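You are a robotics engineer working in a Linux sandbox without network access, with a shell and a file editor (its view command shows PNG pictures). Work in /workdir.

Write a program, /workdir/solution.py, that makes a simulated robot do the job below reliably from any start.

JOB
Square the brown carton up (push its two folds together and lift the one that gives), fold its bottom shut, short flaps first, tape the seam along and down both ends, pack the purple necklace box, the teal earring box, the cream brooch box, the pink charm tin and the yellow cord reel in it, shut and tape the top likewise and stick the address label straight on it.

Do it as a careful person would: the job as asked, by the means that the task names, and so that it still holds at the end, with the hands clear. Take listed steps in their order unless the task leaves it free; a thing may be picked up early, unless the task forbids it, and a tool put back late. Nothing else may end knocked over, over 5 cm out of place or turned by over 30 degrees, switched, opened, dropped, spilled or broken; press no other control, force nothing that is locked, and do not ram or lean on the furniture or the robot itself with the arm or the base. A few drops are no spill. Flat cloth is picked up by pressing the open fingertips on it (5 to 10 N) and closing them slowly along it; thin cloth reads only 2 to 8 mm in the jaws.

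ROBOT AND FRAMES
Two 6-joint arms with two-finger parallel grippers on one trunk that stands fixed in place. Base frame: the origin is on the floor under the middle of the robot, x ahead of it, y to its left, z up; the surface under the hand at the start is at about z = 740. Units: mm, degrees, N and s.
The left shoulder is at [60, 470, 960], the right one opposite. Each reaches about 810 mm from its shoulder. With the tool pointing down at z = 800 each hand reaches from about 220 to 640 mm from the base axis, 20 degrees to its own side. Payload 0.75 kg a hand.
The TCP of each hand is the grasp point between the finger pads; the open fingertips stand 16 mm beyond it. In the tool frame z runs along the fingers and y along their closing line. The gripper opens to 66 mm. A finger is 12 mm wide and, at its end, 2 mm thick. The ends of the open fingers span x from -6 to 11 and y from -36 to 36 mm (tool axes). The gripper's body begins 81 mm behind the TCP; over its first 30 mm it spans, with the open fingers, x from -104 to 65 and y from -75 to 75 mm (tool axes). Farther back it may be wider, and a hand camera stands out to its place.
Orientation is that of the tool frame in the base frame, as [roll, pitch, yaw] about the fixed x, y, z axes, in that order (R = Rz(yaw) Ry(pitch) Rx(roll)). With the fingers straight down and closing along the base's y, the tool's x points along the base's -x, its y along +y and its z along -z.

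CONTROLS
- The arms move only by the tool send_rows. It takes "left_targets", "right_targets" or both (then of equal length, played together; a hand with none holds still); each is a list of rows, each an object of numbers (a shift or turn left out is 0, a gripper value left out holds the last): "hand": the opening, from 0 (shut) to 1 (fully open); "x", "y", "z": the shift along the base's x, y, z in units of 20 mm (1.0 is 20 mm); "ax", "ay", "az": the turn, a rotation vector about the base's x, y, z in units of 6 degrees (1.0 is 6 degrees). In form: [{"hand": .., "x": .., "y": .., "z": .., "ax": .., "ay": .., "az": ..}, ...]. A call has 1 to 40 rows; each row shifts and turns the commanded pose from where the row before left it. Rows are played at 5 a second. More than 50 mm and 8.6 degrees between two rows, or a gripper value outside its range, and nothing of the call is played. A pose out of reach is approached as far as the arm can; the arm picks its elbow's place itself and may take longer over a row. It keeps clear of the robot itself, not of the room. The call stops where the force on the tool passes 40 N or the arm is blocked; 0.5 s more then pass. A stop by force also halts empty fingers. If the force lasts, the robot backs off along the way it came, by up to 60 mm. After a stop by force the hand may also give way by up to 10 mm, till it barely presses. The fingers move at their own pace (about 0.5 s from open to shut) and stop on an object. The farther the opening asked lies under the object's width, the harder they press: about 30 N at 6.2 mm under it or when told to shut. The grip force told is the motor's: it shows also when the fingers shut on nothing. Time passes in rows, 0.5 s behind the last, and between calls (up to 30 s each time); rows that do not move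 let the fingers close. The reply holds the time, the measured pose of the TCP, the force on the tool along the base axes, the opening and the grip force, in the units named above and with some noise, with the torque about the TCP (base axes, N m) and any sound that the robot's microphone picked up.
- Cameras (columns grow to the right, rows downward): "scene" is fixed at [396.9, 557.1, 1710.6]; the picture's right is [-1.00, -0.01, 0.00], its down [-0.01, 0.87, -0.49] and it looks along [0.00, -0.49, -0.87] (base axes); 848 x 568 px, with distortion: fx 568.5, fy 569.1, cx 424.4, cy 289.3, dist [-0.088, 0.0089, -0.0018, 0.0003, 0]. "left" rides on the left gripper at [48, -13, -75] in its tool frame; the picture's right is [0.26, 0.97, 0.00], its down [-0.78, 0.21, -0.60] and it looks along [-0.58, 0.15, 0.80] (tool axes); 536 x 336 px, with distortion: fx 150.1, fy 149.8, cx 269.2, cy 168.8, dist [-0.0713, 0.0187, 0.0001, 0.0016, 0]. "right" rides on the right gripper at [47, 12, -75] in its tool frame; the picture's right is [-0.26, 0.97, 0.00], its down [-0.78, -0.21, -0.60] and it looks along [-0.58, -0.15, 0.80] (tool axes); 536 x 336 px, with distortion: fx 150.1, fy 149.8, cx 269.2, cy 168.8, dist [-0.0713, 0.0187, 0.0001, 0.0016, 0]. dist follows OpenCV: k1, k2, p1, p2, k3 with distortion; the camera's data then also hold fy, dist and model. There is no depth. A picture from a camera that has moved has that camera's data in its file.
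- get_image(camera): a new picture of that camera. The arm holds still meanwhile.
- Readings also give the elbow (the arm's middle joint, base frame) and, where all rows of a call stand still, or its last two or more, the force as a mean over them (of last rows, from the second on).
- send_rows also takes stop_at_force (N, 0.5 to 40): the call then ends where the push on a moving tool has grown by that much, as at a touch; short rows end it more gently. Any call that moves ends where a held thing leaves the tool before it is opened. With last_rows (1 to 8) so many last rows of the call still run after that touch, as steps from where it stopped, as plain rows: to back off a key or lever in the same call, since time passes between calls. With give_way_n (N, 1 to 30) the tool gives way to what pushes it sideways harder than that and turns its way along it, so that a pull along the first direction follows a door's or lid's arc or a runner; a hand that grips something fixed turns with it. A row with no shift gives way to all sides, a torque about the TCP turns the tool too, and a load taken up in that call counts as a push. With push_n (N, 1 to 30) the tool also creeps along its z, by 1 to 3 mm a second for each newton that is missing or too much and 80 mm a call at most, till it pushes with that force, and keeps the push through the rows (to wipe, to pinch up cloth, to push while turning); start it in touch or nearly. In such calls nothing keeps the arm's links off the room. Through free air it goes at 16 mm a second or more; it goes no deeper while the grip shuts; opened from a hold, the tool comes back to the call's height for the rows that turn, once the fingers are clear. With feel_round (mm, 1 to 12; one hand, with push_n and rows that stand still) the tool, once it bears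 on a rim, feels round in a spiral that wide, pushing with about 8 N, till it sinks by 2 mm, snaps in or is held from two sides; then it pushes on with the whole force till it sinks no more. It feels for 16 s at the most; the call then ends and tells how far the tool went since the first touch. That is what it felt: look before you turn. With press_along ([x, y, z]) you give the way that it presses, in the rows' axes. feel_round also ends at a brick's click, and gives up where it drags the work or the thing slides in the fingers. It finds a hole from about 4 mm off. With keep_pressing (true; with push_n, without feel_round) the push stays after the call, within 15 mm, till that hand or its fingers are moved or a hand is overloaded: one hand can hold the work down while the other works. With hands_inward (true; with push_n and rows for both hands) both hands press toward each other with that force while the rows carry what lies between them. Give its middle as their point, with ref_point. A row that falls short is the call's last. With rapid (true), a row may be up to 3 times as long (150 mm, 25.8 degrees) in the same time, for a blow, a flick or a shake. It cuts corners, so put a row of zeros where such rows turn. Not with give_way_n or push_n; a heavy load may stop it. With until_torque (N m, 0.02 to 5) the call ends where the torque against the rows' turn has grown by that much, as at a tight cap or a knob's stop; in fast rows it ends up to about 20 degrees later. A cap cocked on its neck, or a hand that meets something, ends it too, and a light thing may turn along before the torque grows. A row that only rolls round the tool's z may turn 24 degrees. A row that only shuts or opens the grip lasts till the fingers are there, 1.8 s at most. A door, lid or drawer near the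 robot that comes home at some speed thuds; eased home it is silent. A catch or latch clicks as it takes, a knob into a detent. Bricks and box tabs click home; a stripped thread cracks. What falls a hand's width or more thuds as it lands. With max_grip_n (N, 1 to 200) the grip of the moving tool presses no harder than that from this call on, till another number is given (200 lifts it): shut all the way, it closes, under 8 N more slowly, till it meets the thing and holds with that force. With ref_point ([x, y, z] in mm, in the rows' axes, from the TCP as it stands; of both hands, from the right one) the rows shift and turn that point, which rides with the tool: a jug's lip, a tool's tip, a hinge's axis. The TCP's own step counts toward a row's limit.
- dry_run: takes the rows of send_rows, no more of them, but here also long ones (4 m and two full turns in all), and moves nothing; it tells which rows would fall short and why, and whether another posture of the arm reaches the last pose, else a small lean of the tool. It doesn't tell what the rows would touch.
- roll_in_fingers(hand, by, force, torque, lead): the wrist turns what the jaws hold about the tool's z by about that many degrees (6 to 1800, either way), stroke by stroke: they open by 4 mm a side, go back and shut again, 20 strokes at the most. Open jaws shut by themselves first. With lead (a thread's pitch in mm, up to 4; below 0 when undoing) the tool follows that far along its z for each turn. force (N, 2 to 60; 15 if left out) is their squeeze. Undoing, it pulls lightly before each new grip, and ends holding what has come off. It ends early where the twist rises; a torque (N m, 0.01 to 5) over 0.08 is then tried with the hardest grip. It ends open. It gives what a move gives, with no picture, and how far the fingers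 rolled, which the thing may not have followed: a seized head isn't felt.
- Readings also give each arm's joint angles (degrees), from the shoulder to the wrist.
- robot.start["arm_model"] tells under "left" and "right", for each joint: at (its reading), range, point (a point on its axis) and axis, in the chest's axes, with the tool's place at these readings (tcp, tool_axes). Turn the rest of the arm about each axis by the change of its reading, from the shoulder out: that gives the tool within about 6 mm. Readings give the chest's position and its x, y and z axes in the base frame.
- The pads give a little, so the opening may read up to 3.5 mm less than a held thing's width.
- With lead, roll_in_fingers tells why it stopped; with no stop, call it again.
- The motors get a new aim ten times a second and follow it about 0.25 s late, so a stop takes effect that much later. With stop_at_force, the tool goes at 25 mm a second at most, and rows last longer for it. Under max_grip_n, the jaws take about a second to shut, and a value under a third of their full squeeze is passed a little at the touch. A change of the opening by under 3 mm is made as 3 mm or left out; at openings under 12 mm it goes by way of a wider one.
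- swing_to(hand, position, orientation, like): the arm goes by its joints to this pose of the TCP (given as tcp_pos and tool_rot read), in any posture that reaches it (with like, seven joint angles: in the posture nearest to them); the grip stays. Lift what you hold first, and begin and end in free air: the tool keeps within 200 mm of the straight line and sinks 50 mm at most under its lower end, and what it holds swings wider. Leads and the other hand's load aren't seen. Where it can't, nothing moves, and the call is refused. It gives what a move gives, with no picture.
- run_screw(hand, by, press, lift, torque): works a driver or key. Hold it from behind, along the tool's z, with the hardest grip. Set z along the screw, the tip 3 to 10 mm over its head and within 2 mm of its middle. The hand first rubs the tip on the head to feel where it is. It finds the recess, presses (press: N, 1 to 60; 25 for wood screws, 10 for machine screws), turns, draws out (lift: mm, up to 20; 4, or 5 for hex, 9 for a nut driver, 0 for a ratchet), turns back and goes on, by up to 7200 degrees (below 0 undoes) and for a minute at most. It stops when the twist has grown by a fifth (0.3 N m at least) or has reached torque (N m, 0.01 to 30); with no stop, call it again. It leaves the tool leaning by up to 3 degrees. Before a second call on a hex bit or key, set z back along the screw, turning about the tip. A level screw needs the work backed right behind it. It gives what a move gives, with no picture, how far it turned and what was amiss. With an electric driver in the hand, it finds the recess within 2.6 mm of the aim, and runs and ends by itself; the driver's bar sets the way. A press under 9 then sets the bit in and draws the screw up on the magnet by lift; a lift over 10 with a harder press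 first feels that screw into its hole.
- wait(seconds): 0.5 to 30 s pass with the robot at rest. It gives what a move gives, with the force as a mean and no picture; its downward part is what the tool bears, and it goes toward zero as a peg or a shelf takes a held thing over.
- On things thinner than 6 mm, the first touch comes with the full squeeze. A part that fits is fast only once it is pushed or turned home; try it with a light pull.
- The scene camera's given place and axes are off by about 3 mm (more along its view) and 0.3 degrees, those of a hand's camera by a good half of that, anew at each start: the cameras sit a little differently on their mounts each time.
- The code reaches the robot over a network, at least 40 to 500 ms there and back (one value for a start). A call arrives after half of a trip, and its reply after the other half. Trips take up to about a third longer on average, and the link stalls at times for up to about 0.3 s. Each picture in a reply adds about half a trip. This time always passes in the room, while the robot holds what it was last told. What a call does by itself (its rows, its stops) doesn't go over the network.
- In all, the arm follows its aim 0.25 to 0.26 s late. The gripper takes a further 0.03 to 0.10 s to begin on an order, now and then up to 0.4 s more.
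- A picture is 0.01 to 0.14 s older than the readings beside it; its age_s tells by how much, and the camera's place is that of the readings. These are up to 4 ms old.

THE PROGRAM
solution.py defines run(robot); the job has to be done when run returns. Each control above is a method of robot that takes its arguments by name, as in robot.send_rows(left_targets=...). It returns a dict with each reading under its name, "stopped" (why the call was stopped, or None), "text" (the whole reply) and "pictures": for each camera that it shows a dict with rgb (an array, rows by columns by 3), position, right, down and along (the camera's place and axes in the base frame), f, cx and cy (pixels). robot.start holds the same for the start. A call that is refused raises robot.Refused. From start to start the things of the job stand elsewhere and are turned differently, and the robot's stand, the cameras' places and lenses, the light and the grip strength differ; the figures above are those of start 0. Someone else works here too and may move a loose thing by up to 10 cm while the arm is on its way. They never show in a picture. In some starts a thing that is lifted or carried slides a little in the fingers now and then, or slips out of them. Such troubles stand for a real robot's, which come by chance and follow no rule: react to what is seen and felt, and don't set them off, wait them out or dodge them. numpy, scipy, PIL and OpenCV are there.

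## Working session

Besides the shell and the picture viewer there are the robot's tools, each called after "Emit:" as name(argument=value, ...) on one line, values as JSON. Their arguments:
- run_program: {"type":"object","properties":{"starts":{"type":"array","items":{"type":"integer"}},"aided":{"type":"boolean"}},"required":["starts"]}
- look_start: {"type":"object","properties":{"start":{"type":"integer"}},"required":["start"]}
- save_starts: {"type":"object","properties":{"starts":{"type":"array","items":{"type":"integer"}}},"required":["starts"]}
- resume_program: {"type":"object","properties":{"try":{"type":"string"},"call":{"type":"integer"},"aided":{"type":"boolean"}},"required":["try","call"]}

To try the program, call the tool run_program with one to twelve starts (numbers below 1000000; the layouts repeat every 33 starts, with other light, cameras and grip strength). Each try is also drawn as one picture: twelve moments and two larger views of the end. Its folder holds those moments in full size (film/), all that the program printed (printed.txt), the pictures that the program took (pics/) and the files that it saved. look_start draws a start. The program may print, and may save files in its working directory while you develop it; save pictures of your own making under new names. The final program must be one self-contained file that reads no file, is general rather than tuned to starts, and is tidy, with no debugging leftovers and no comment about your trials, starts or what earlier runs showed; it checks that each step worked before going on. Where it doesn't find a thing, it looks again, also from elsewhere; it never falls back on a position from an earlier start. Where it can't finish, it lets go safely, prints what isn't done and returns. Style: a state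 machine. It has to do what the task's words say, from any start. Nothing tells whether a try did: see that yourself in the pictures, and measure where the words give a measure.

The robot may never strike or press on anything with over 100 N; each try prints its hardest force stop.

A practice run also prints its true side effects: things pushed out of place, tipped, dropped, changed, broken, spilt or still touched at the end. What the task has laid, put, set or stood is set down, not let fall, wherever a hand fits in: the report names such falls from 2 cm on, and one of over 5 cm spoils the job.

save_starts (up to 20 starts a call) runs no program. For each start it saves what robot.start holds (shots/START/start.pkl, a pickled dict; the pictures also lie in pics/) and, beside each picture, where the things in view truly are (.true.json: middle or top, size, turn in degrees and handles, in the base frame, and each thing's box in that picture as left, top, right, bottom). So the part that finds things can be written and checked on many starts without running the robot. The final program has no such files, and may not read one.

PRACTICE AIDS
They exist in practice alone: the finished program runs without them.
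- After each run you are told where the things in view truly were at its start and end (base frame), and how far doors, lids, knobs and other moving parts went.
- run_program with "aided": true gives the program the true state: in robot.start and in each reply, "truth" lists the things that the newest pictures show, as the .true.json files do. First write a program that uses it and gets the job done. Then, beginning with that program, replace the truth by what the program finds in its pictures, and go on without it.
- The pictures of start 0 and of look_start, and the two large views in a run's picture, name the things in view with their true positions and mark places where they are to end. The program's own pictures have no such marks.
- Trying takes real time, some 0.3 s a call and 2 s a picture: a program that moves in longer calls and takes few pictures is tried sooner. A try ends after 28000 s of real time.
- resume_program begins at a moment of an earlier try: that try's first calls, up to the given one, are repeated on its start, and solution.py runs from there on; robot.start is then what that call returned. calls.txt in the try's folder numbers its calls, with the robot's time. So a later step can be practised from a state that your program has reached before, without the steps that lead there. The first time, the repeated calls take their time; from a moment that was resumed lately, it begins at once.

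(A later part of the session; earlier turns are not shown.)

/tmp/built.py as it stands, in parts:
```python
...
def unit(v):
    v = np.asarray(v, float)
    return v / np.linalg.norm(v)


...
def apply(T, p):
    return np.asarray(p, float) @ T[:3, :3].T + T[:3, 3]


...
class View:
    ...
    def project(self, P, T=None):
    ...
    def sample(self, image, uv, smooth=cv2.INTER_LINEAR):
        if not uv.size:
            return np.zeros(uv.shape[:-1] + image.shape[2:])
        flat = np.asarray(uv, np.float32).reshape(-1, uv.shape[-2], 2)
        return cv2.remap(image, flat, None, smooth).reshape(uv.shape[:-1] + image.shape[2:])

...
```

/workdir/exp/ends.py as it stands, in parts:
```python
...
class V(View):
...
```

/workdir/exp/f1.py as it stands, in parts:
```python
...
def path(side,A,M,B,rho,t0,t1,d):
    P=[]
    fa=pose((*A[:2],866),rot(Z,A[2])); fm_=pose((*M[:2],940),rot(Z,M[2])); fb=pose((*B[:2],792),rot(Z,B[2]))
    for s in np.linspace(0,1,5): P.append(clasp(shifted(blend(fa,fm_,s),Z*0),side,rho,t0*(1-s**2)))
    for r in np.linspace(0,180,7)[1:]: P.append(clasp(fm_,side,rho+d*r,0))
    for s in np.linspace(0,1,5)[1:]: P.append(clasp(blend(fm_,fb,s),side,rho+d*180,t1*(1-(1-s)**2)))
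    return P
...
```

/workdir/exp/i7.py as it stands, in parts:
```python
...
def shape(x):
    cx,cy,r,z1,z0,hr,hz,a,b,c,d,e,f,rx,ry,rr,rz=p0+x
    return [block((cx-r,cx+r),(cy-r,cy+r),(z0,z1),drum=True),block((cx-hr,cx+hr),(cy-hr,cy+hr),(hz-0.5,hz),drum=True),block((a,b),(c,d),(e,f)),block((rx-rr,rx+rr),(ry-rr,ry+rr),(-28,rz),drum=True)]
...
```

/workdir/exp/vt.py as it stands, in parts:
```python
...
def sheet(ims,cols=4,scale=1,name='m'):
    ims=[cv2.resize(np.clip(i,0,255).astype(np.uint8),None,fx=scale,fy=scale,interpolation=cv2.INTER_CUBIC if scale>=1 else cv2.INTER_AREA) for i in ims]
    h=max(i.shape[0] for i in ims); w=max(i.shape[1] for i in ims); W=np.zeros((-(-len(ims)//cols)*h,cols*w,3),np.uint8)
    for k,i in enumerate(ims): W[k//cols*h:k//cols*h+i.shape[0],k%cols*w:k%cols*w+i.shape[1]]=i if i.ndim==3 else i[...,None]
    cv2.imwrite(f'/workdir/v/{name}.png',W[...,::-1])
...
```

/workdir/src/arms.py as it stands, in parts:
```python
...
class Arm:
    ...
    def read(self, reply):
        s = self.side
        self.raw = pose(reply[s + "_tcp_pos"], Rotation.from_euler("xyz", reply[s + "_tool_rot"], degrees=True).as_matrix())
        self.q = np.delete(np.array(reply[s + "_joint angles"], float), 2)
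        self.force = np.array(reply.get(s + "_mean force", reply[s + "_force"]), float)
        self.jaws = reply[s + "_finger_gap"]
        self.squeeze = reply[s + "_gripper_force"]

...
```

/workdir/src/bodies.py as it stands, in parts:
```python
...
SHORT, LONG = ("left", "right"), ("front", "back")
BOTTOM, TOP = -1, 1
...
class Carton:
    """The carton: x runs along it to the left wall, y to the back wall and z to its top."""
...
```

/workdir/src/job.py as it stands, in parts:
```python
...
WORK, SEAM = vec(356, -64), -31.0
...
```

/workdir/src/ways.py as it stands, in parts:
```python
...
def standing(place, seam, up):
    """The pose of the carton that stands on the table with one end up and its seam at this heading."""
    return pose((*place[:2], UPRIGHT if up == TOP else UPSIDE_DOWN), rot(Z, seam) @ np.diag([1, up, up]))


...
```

View /workdir/v/ends161.png

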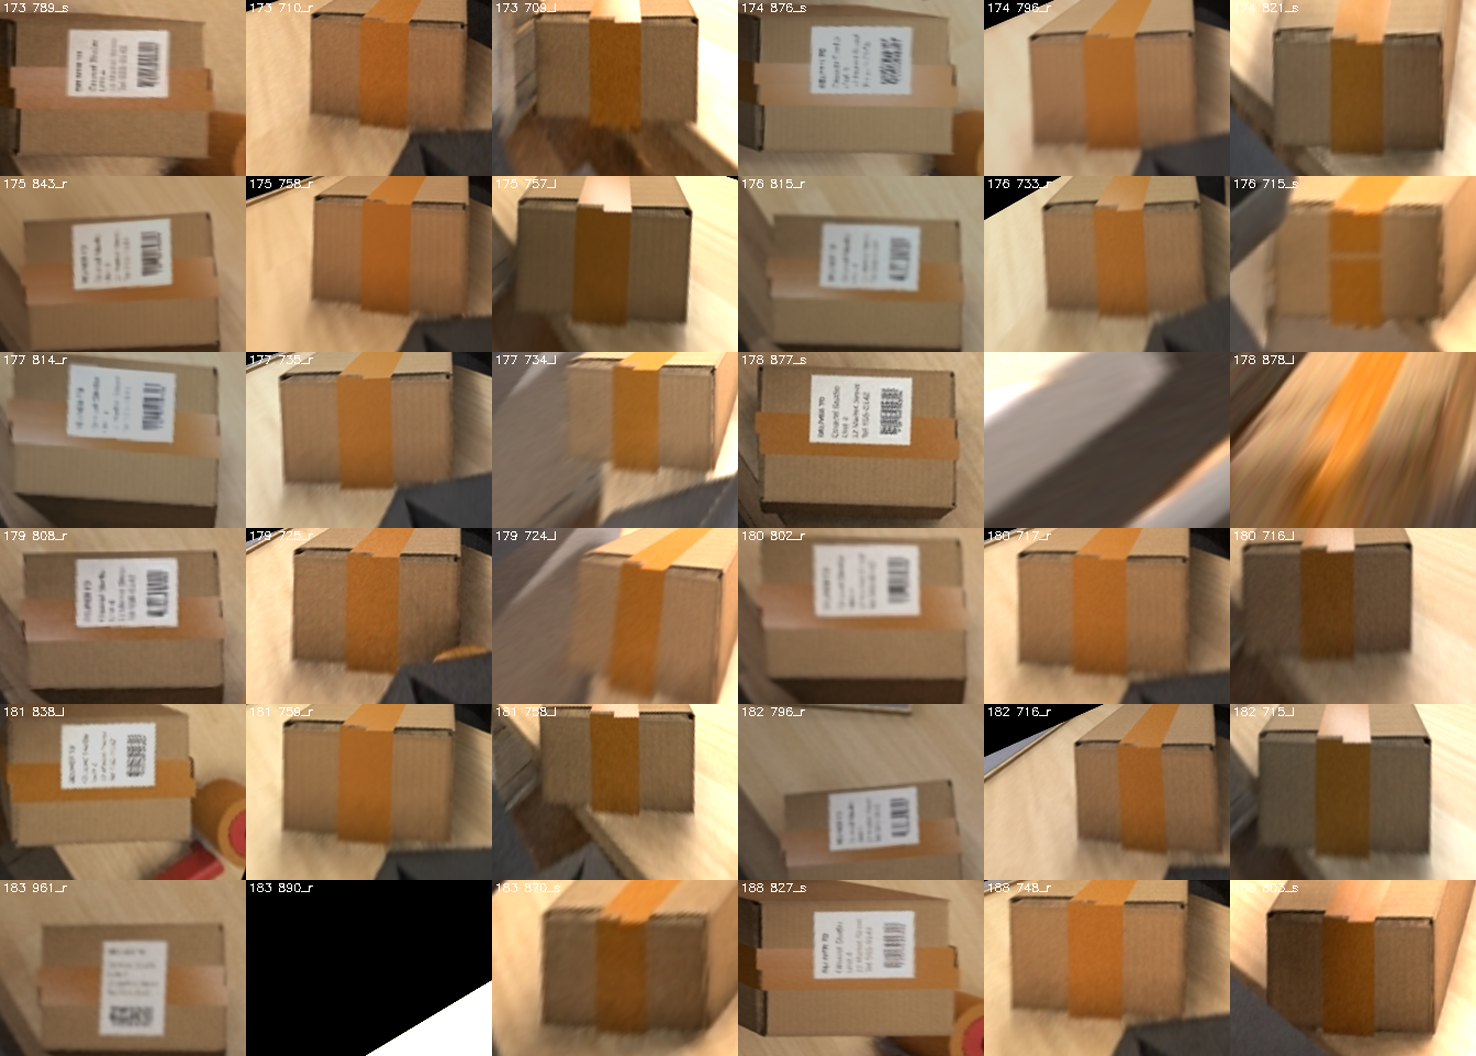

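View /workdir/v/m.png

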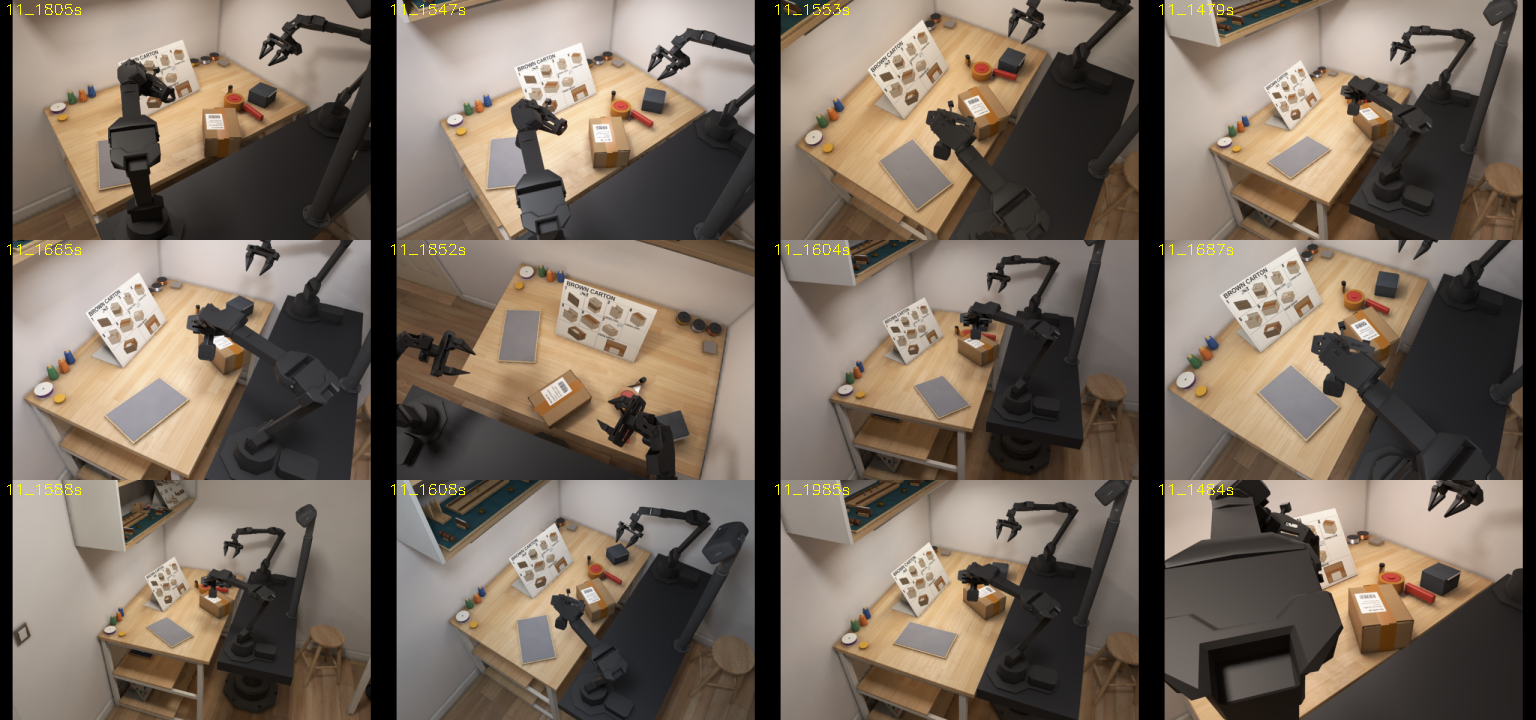

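```bash
cd /workdir; ls runs/161_start183 runs/161_start183/film; cat runs/161_start183/printed.txt | tail -40; echo; tail -25 runs/161_start178/printed.txt; cat exp/ends.py
```

```text
runs/161_start183:
calls.txt
film
film.png
pics
printed.txt
solution.py

runs/161_start183/film:
00_0s.png
01_624s.png
02_1051s.png
03_1197s.png
04_1475s.png
05_1623s.png
06_1659s.png
07_1722s.png
08_1787s.png
09_1838s.png
10_1940s.png
11_1985s.png
make_room: stopped in row 6 (right hand): the force on the tool passed its limit at 40 N
The tape has parted; another strip is laid.
fetch_label: stopped in row 3 (right hand): the force on the tool passed its limit at 40 N
fetch_label: stopped in row 3 (right hand): the force on the tool passed its limit at 44 N
The carton is packed, taped and labelled.

fetch_label: the right hand stops 45 mm short
The carton is packed, taped and labelled.
"""tops and end walls from the pictures of built-file runs: ends.py RUN"""
from vt import *
class V(View):
    def __init__(s,f):
        p=json.load(open(f[:-4]+'.json')); s.rgb=cv2.imread(f)[...,::-1].astype(np.float32)
        s.f,s.c,s.dist=vec(p['f'],p['fy']),vec(p['cx'],p['cy'])-0.5,np.array(p['dist'],float)
        u,_,vt=np.linalg.svd(np.column_stack([p['right'],p['down'],p['along']])); s.T=pose(p['position'],u@vt); s.free=np.ones(s.rgb.shape[:2],np.uint8); s.name=os.path.basename(f)[:5]
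ims=[]
for d in sorted(sum((glob.glob(f'/workdir/runs/{r}*') for r in sys.argv[1:]),[])):
    if 'Not done' in open(d+'/printed.txt').read(): continue
    fs=sorted(glob.glob(d+'/pics/*.png'),key=lambda f:int(os.path.basename(f).split('_')[0])); vs=[V(f) for f in fs[-31:]]
    c=Carton(standing(WORK+(3,9),SEAM-2,TOP),90); S=seam_frame(c)
    def cut(v,W,P,axis):
        uv=v.project(P); e=v.T[:3,3]-W[:3,3]; im=v.sample(v.rgb,uv); brown=((im[...,0]>1.25*im[...,2])|(im.min(-1)>150))&v.sees(uv)
        return brown.mean()**3*(unit(e)@W[:3,axis])*v.f[0]/np.linalg.norm(e),v.name,im
    P=apply(S,np.dstack([*np.meshgrid(np.arange(-140,140,1.25),np.arange(100,-100,-1.25)),np.zeros((160,224))]))
    out=[max((cut(v,S,P,2) for v in vs[-3:]),key=lambda a:a[0])]
    for wall in SHORT:
        W=c.wall(wall); P=apply(W,np.dstack([*np.meshgrid(np.arange(-112,112,1.),np.arange(80,-80,-1.)),np.full((160,224),2.)])[...,[0,2,1]])
        out.append(max((cut(v,W,P,1) for v in vs),key=lambda a:a[0]))
    for q,n,im in out:
        im=np.ascontiguousarray(im*120/im.mean()); cv2.putText(im,f'{d.split("start")[1]} {n}',(2,10),0,0.35,(255,255,255)); ims.append(im)
sheet(ims,6,1.1)
```

View /workdir/runs/161_start183/film.png

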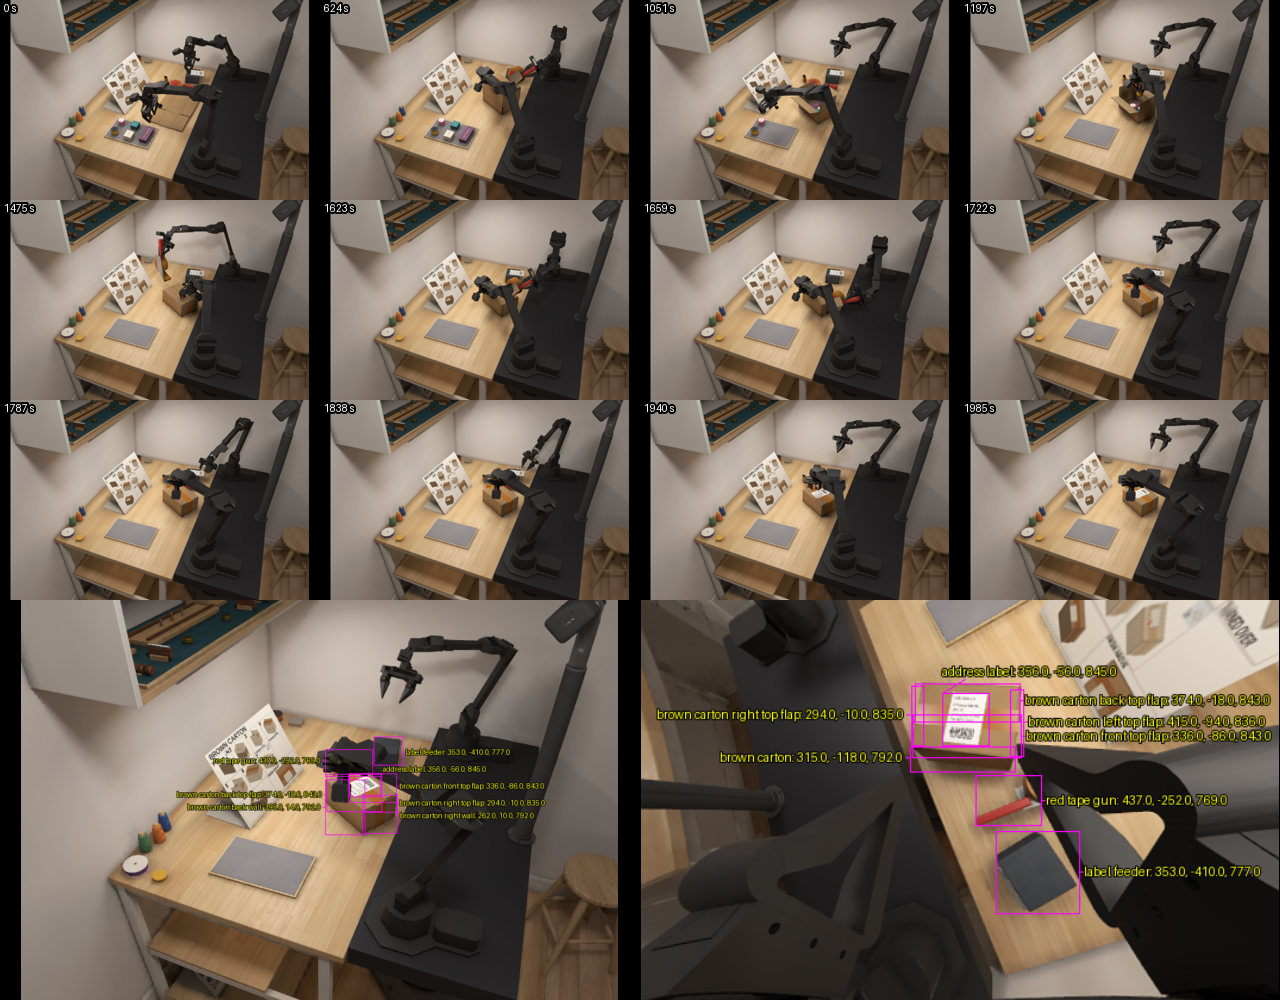

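View /workdir/runs/161_start178/film.png

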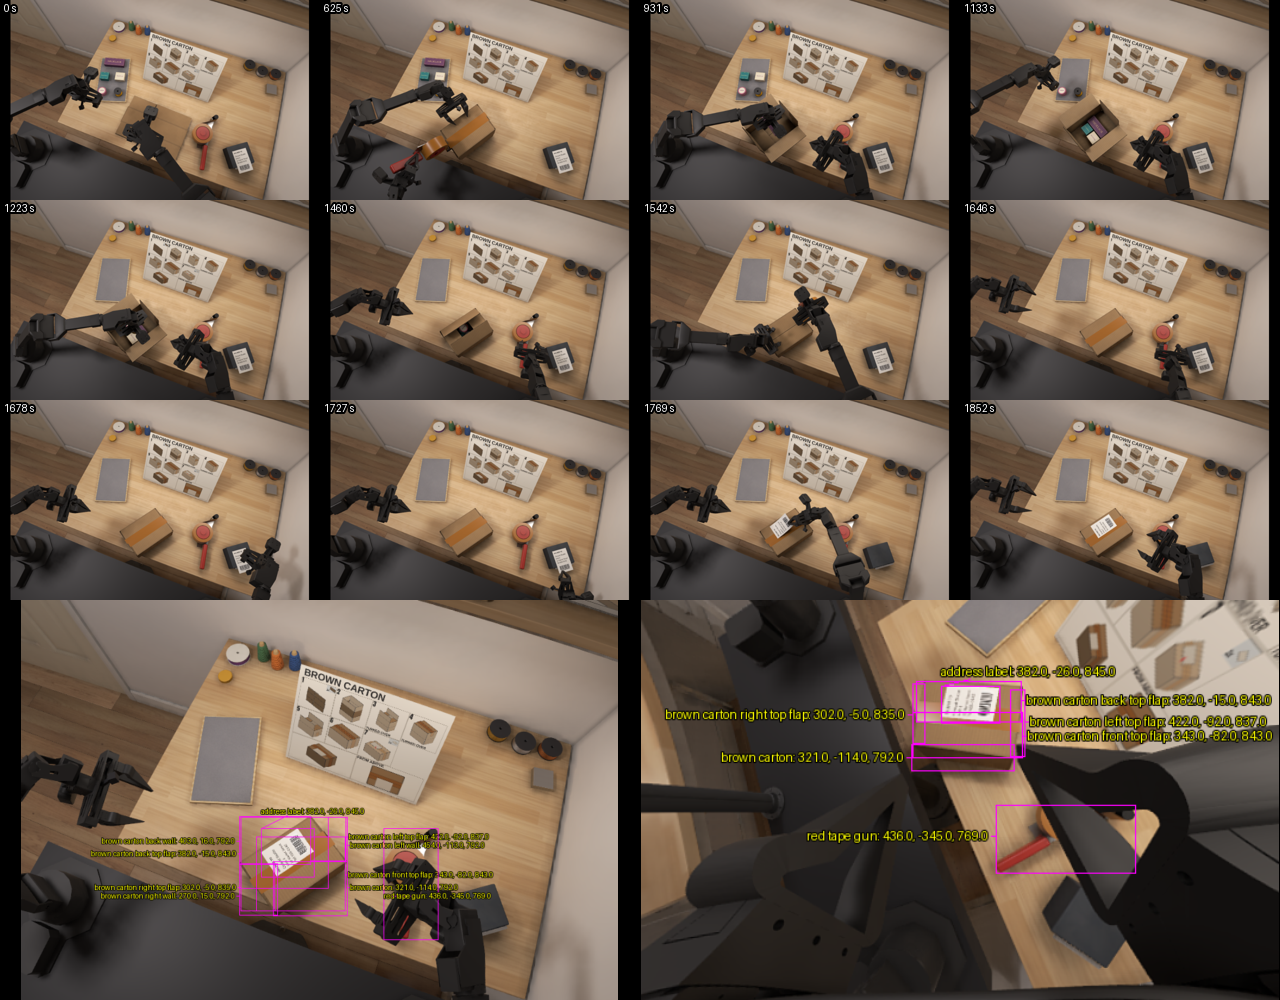

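```bash
cd /workdir; grep -n "def .*label" solution.py
```

```text
1534:    def label_on(self, views, T):
2550:    def fetch_label(self):
2586:    def label_turned(self, droop):
2593:    def lay_label(self):
2623:    def pin_label(self):
2638:    def smooth_label(self):
```

```bash
cd /workdir; sed -n 2530,2662p solution.py; sed -n 1500,1560p solution.py
```

```text
            ground = self.room.ground(box.moved(T), 10)
            return ground and shifted(T, Z * (ground + box.half[2]))

        def rate(T):
            space = min(self.room.space([box.moved(T)], (thing.name, "board")) - 15, self.room.inset("table", box.moved(T).frame()).min() - 10)
            above = [T @ fingertips(Z * (box.half[2] - 10), aim(-Z, x=X * sign)) for sign in (1, -1)]
            return min(space, self.room_to_take(thing, T @ inv(hold)), max(self.room_to_take(thing, grip) for grip in above))

        spots = [T for x in range(320, 560, 30) for y in range(200, 480, 30) for turn in (0, 30, -30) if (T := spot(x, y, turn)) is not None]
        return best(sorted(spots, key=lambda T: np.dot(gap(T, near), (1, 2))), rate, 15)[0]

    def shift_goods(self):
        """Sets what the left hand holds down on the table, to take it anew."""
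        arm = self.arm["left"]
        home = self.homes[arm.load.name]
        self.set_down(home if self.room_to_take(arm.load, home @ inv(arm.hold)) > 0 else self.free_spot(arm.load, arm.hold, home))
        return "check"

    # ------------------------------------------------------------ labelling

    def fetch_label(self):
        """Pinches the end of the label that stands out from the feeder, and peels it off."""
        hands = self.hands
        label = self.sight("right", "label", lambda label: self.overlook("right", label))

        def way(choice):
            under = label.T @ scooping(*choice, 0, 7)
            grip = label.T @ scooping(*choice, choice[0], SCOOP / 2)
            return ([backed(under, 45), under] + [label.T @ scooping(*choice, bend) for bend in np.linspace(0, choice[0], 4)]
                    + [grip, shifted(grip, label.T[:3, :3] @ vec(-8, 0, 20)), shifted(grip, Z * 90)])

        choices = [(pitch, slant, sign) for slants in ((-25, -35, -15, -45, 0, -55), (25, 45)) for pitch in (45, 50, 55, 62, 70)
                   for slant in slants for sign in (-1, 1)]
        choice = self.choose(choices, lambda choice: self.rate({"right": way(choice)}, ("label", "feeder"), SCOOP), 8)
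        near, *scoop, grip, peeled, up = way(choice)
        hands.travel(right=near, jaws={"right": SCOOP})
        self.still_there("right", label)
        hands.free(right=backed(scoop[0], 25), step=10)
        hands.move(right=scoop[0], step=6)
        hands.move(right=scoop[1:], step=3)
        self.pinched, self.labelled = inv(pinch(*choice[1:])), False
        hands.persist(right=grip, jaws={"right": 0}, step=2.5, rest=0, in_step=True)
        hands.persist(jaws={"right": 0}, rest=3)
        hands.persist(right=peeled, step=6, rest=0)
        hands.persist(right=up, step=6)
        if self.eyes.coloured(self.eyes.look("right"), "label", label.T) > 0.35:
            self.pinched = None
            raise Trouble("the label is still on the feeder")
        return "lay_label"

    def dabbing(self, side, place, points, boxes=()):
        """A stance in which a hand reaches some points over the label past some boxes, and the room that it has."""
        stances = [(toward, lean, sign) for toward in (0, 45, -45, 180, 135, -135) for lean in (22, 30, 15) for sign in (1, -1)]
        boxes = self.room.boxes(("carton", "label")) + list(boxes)
        return best(stances, lambda stance: self.room.rate({side: [place @ dab(*point, *stance) for point in points]}, (), 36, boxes), 6)

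    def label_turned(self, droop):
        """Measures how the label sits between the fingers, and tells by how much it has turned there."""
        arm, before = self.arm["right"], self.pinched
        if (T := self.eyes.hanging(self.eyes.look("scene", "left"), arm.at @ before, droop)) is not None:
            self.pinched = inv(arm.at) @ T
        return gap(before, self.pinched)[1]

    def lay_label(self):
        """Lets the label's hanging end touch the carton, straight along the seam, and lowers the rest."""
        hands, arm, seam = self.hands, self.arm["right"], seam_frame(self.carton)

        def way(place):
            return [place @ T @ inv(self.pinched) for T in (shifted(laying(70), Z * 40), *map(laying, (70, 55, 40, 24)))]

        def rate(place):
            poses = way(place)
            room = self.rate({"right": poses + [shifted(poses[-1], place[:3, :3] @ by) for by in WITHDRAWAL]}, ("label",), 0)
            return room if room < -100 else min(room, self.dabbing("left", place, PIN, body(arm, arm.solve(poses[-1])))[1])

        places = [seam @ pose(Y * 30 * side, rot(Z, turn)) for side, turn in ((1, 180), (-1, 180), (0, 90), (1, 0), (-1, 0))]
        place = best(places, rate, 4)[0]
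        arm.load, arm.hold = Thing("label", place, [Box(np.eye(4), (120, 100, 50))]), self.pinched
        hands.travel(right=way(place)[0], step=25, but=("label",))
        self.still_standing()
        arm.load = None
        patient = self.tries[self.stage] < 4
        if self.label_turned(12) > 8 and patient:
            return "lay_label"
        poses = way(place)
        for T in poses[1:]:
            hands.free(right=T, step=6)
        if self.label_turned(-14) > 5 and patient:
            hands.move(right=poses[::-1], step=8)
            return "lay_label"
        self.label_place = place
        return "pin_label"

    def pin_label(self):
        """The left hand pins the label's far end down while the right lets go."""
        hands, arm, place = self.hands, self.arm["right"], self.label_place
        stance = self.dabbing("left", place, PIN, body(arm))[0]
        above, near, on = (place @ dab(*point, *stance) for point in PIN)
        hands.travel(left=above, jaws={"left": 36}, but=("label",))
        hands.free(left=near, step=10)
        hands.move(left=on, step=4, rest=0)
        self.pinched = None
        hands.move(push={"left": -Z * 14}, least=4)
        hands.move(right=shifted(arm.goal, Z * 3), jaws={"right": 16}, rest=4)
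        hands.move(right=[shifted(arm.goal, place[:3, :3] @ by) for by in WITHDRAWAL], step=4)
        hands.move(left=shifted(self.arm["left"].goal, Z * 50), push={"left": 0 * Z}, step=10)
        return "check"

    def smooth_label(self):
        """A hand dabs the label down from end to end; wiping would drag the carton."""
        hands, points = self.hands, [(along, up) for along in (DABS[0], DABS[-1]) for up in (0, 45)]
        stances = {side: self.dabbing(side, self.label_place, points, body(self.arm[other(side)])) for side in SIDE}
        side = self.choose(("left", "right"), lambda side: stances[side][1], 6)

        def on(along, up):
            return self.label_place @ dab(along, up, *stances[side][0])

        self.approach({side: on(DABS[0], 45)}, 36)
        for along in DABS:
            hands.move(**{side: [on(along, 12), on(along, 0)]}, step=10, rest=0)
            hands.move(push={side: -Z * 12}, least=3)
            hands.move(**{side: on(along, 12)}, push={side: 0 * Z}, step=6, rest=0)
        hands.move(**{side: on(DABS[-1], 45)}, step=10)
        self.labelled = True
        return "check"


def run(robot):
    hands = Mover(robot)
    job = Job(hands, Eyes(hands))
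    while job.state:
        job.step()
            def placed(x):
                return pivot @ nudge(x) @ inv(pivot) @ shifted(was, level(arm.at[:3, 0]) * along)

            seen = fit(views, lambda x: outline(name, placed(x)), wide * vec(8, 4, 5, 6, 8, 12), others, 6, 6)
            score = seen.share if name == "gun" else (seen.share + 0.1) * self.coloured(views, name, placed(seen.x)) * (1.2 if along == 0 else 1)
            if score > top:
                top, found = score, placed(seen.x)
            if name == "gun" and top > 0.2:
                break
        if found is not None:
            arm.hold = inv(arm.at) @ found
        return found is not None

    def hanging(self, views, T, droop):
        """The pose of the label's pinched end, which may have turned and slid from this one; None if no label is seen there."""
        top, found = 0.05, None
        for turn in (0, 20, -20, 40, -40):
            def placed(x, bent=True):
                return T @ pose(PINCH + (x[0], x[1], 0), rot(Z, turn + x[2]) @ rot(Y, (droop + x[3]) * bent)) @ pose(-PINCH)

            seen = fit(views, lambda x: outline("label", placed(x)), (16, 24, 12, 8), (), 8, 5)
            score = (seen.share + 0.1) * self.coloured(views, "label", placed(seen.x))
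            if score > top:
                top, found = score, placed(seen.x, False)
        return found

    def coloured(self, views, name, T):
        """How much of the top of a thing at a pose has its colour, as far as the pictures show it."""
        box, tint = MARKS[name][0]
        steps = np.linspace(-0.7, 0.7, 9)
        P = apply(T @ box.T, np.array([(x, y, 1) for x in steps for y in steps]) * box.half)
        like, weights = likeness(views, P + Z, tint, self.others(name))
        return like @ weights / weights.sum()

    def label_on(self, views, T):
        """The pose of the label if it lies flat near a pose, else None."""
        seen = fit(views, lambda x: outline("label", slid(T, x)), (30, 25, 15), (), 10, 4)
        return slid(T, seen.x) if seen.share > 0.15 and self.coloured(views, "label", slid(T, seen.x)) > 0.25 else None

    def tape_on(self, views, carton):
        """Whether a strip of another colour than the card runs without a gap along the carton's seam and down both its ends."""
        seam, wall = seam_frame(carton), LENGTH / 2 + CARD
        spots = [(X * along, Z) for along in np.linspace(-98, 98, 11)] + [(way * wall - Z * down, way) for way in (X, -X) for down in (14, 32, 50)]
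        middles, outward = np.array(spots).transpose(1, 0, 2)
        P, outward = apply(seam, middles + np.outer((-45, -10, 10, 45), Y)[:, None]), outward @ seam[:3, :3].T
        contrast = np.full(len(spots), np.nan)
        for view in views:
            uv, way = view.project(P), view.T[:3, 3] - P[1]
            seen = view.sees(uv).all(0) & ((way * outward).sum(1) > 0.25 * np.linalg.norm(way, axis=1))
            for box in self.others("carton", *GOODS) + [PLATFORM]:
                seen &= ~box.hides(view.T[:3, 3], P.reshape(-1, 3)).reshape(4, -1).any(0)
            hues = view.sample(view.log, uv) @ TINTING[:, 1:]
            contrast[seen] = np.fmax(contrast, np.linalg.norm(hues[[1, 2], None] - hues[[0, 3]], axis=-1).min((0, 1)))[seen]
        return not (contrast < 0.16).any()


# ---------------------------------------------------------------- the job

PARK = {side: watching(side, (370, 0, 830), 380) for side in SIDE}
GAZES = (((330, 260, 1000), 50, -60, -120), ((255, 235, 1000), 30, 0, 60), ((370, 380, 1040), 38, 0, 0), ((420, 400, 950), 0, 0, 180),
         ((500, 280, 920), 45, -60, -120), ((300, 90, 1040), 32, 0, 0), ((510, 110, 910), 30, -90, 60), ((250, -30, 910), 50, 0, 0),
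```

```bash
cd /workdir; python3 - <<'E'
import cv2,glob,os
fs=sorted(glob.glob('runs/161_start178/pics/*scene*.png'),key=lambda f:int(os.path.basename(f).split('_')[0]))
im=cv2.imread(fs[0]); print(fs[0],im.shape)
f=sorted(glob.glob('runs/161_start178/film/11*'))[0]; im=cv2.imread(f); print(im.shape)
im=cv2.imread(fs[-1]); h,w=im.shape[:2]
c=im[int(h*.12):int(h*.56),int(w*.42):int(w*.76)]
cv2.imwrite('v/sheet.png',cv2.resize(c,None,fx=4,fy=4,interpolation=cv2.INTER_CUBIC))
E
ls runs/161_start178/pics | grep png | sort -n | tail -150 | tr '\n' ' '; echo; ls runs/161_start183/pics | grep png | sort -n | tail -100 | tr '\n' ' '
```

```text
runs/161_start178/pics/000_scene.png (568, 848, 3)
(400, 640, 3)
416_left.png 419_scene.png 420_left.png 427_scene.png 428_left.png 429_right.png 431_scene.png 432_left.png 441_scene.png 442_left.png 443_right.png 446_scene.png 447_left.png 450_scene.png 451_left.png 459_scene.png 460_left.png 461_right.png 463_scene.png 464_left.png 472_scene.png 473_left.png 474_right.png 477_scene.png 478_left.png 481_scene.png 482_left.png 489_scene.png 490_left.png 499_scene.png 500_left.png 501_right.png 504_scene.png 505_left.png 508_scene.png 509_left.png 516_scene.png 517_left.png 518_right.png 520_scene.png 521_left.png 529_scene.png 530_left.png 531_right.png 534_scene.png 535_left.png 538_scene.png 539_left.png 546_scene.png 547_left.png 548_right.png 550_scene.png 551_left.png 561_scene.png 562_left.png 563_right.png 566_scene.png 567_left.png 570_scene.png 571_left.png 579_scene.png 580_left.png 581_right.png 583_scene.png 584_left.png 593_scene.png 594_left.png 595_right.png 598_scene.png 599_left.png 600_right.png 621_scene.png 622_left.png 623_right.png 626_scene.png 627_left.png 628_right.png 648_scene.png 649_left.png 650_right.png 655_scene.png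 656_left.png 657_right.png 668_scene.png 669_left.png 670_right.png 674_scene.png 675_right.png 678_scene.png 679_right.png 691_scene.png 692_right.png 698_scene.png 699_left.png 700_right.png 703_scene.png 704_right.png 711_scene.png 712_right.png 717_scene.png 718_right.png 728_scene.png 729_right.png 734_scene.png 735_right.png 739_scene.png 740_right.png 745_scene.png 746_right.png 749_scene.png 750_right.png 757_scene.png 758_right.png 767_scene.png 768_right.png 772_scene.png 773_left.png 774_right.png 777_scene.png 778_left.png 779_right.png 782_scene.png 783_right.png 795_scene.png 796_left.png 797_right.png 801_scene.png 802_left.png 803_right.png 806_scene.png 807_right.png 810_scene.png 811_right.png 821_right.png 824_scene.png 825_left.png 826_right.png 828_scene.png 829_left.png 836_scene.png 837_left.png 848_scene.png 849_left.png 850_right.png 853_scene.png 854_left.png 855_right.png 877_scene.png 878_left.png 879_right.png 
623_right.png 645_scene.png 646_left.png 647_right.png 652_scene.png 653_left.png 654_right.png 665_scene.png 666_left.png 667_right.png 671_scene.png 672_right.png 675_scene.png 676_right.png 686_scene.png 687_right.png 693_scene.png 694_left.png 695_right.png 698_scene.png 699_right.png 706_scene.png 707_right.png 712_scene.png 713_right.png 723_scene.png 724_right.png 731_scene.png 732_right.png 739_scene.png 740_right.png 745_scene.png 746_right.png 755_scene.png 756_right.png 761_scene.png 762_right.png 766_scene.png 767_right.png 772_scene.png 773_right.png 776_scene.png 777_right.png 780_scene.png 781_right.png 784_scene.png 785_right.png 788_scene.png 789_right.png 795_scene.png 796_right.png 809_scene.png 810_right.png 814_scene.png 815_left.png 816_right.png 820_scene.png 821_left.png 822_right.png 825_scene.png 826_right.png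 829_scene.png 830_right.png 842_scene.png 843_left.png 844_right.png 849_scene.png 850_left.png 851_right.png 854_scene.png 855_right.png 858_scene.png 859_right.png 870_scene.png 871_left.png 872_right.png 877_scene.png 878_left.png 879_right.png 882_scene.png 883_right.png 889_scene.png 890_right.png 901_right.png 904_scene.png 905_left.png 906_right.png 908_scene.png 909_left.png 916_scene.png 917_left.png 929_scene.png 930_left.png 931_right.png 935_scene.png 936_left.png 937_right.png 959_scene.png 960_left.png 961_right.png 
```

View /workdir/v/sheet.png

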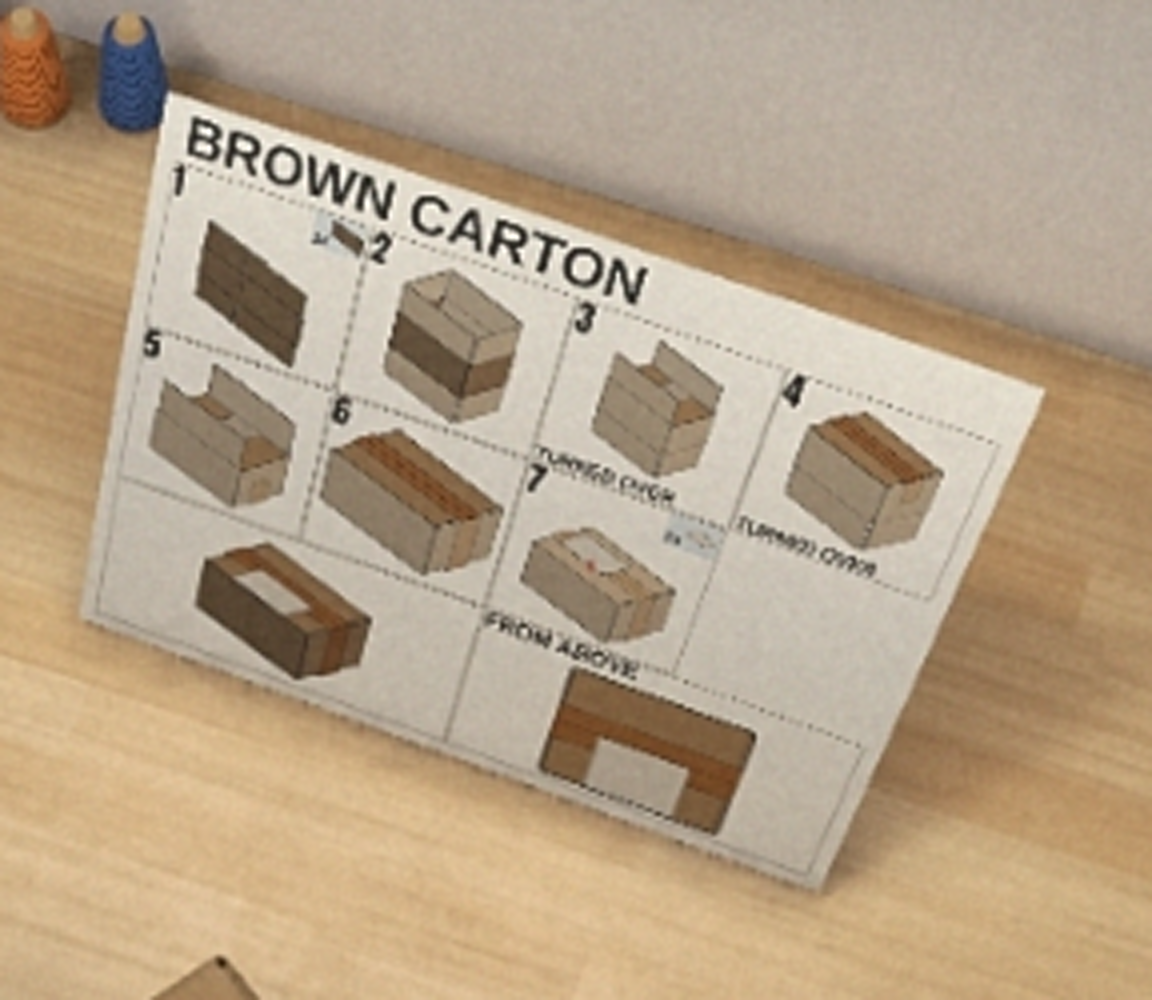

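```bash
cd /workdir/exp; sed 's/fs\[-31:\]/fs[-int(os.environ.get("N",31)):]/' ends.py > ends2.py; python3 - <<'E'
from vt import *
exec(open('ends.py').read().split('ims=[]')[0].split('from vt import *')[1])
ims=[]
c=Carton(standing(WORK+(3,9),SEAM-2,TOP),90)
for st,names in ((178,('795_scene','796_left','797_right','801_scene','802_left','803_right')),(183,('870_scene','871_left','872_right','877_scene','878_left','879_right'))):
    for wall in SHORT:
        for n in names:
            v=V(f'/workdir/runs/161_start{st}/pics/{n}.png')
            W=c.wall(wall); P=apply(W,np.dstack([*np.meshgrid(np.arange(-112,112,1.),np.arange(80,-80,-1.)),np.full((160,224),2.)])[...,[0,2,1]])
            im=v.sample(v.rgb,v.project(P)); im=np.ascontiguousarray(im*120/max(im.mean(),1)); e=unit(v.T[:3,3]-W[:3,3])@W[:3,1]
            cv2.putText(im,f'{st} {n} w{wall} {e:.2f}',(2,10),0,0.35,(255,255,255)); ims.append(im)
sheet(ims,6,1.1)
E
```

```text
(no output)
```

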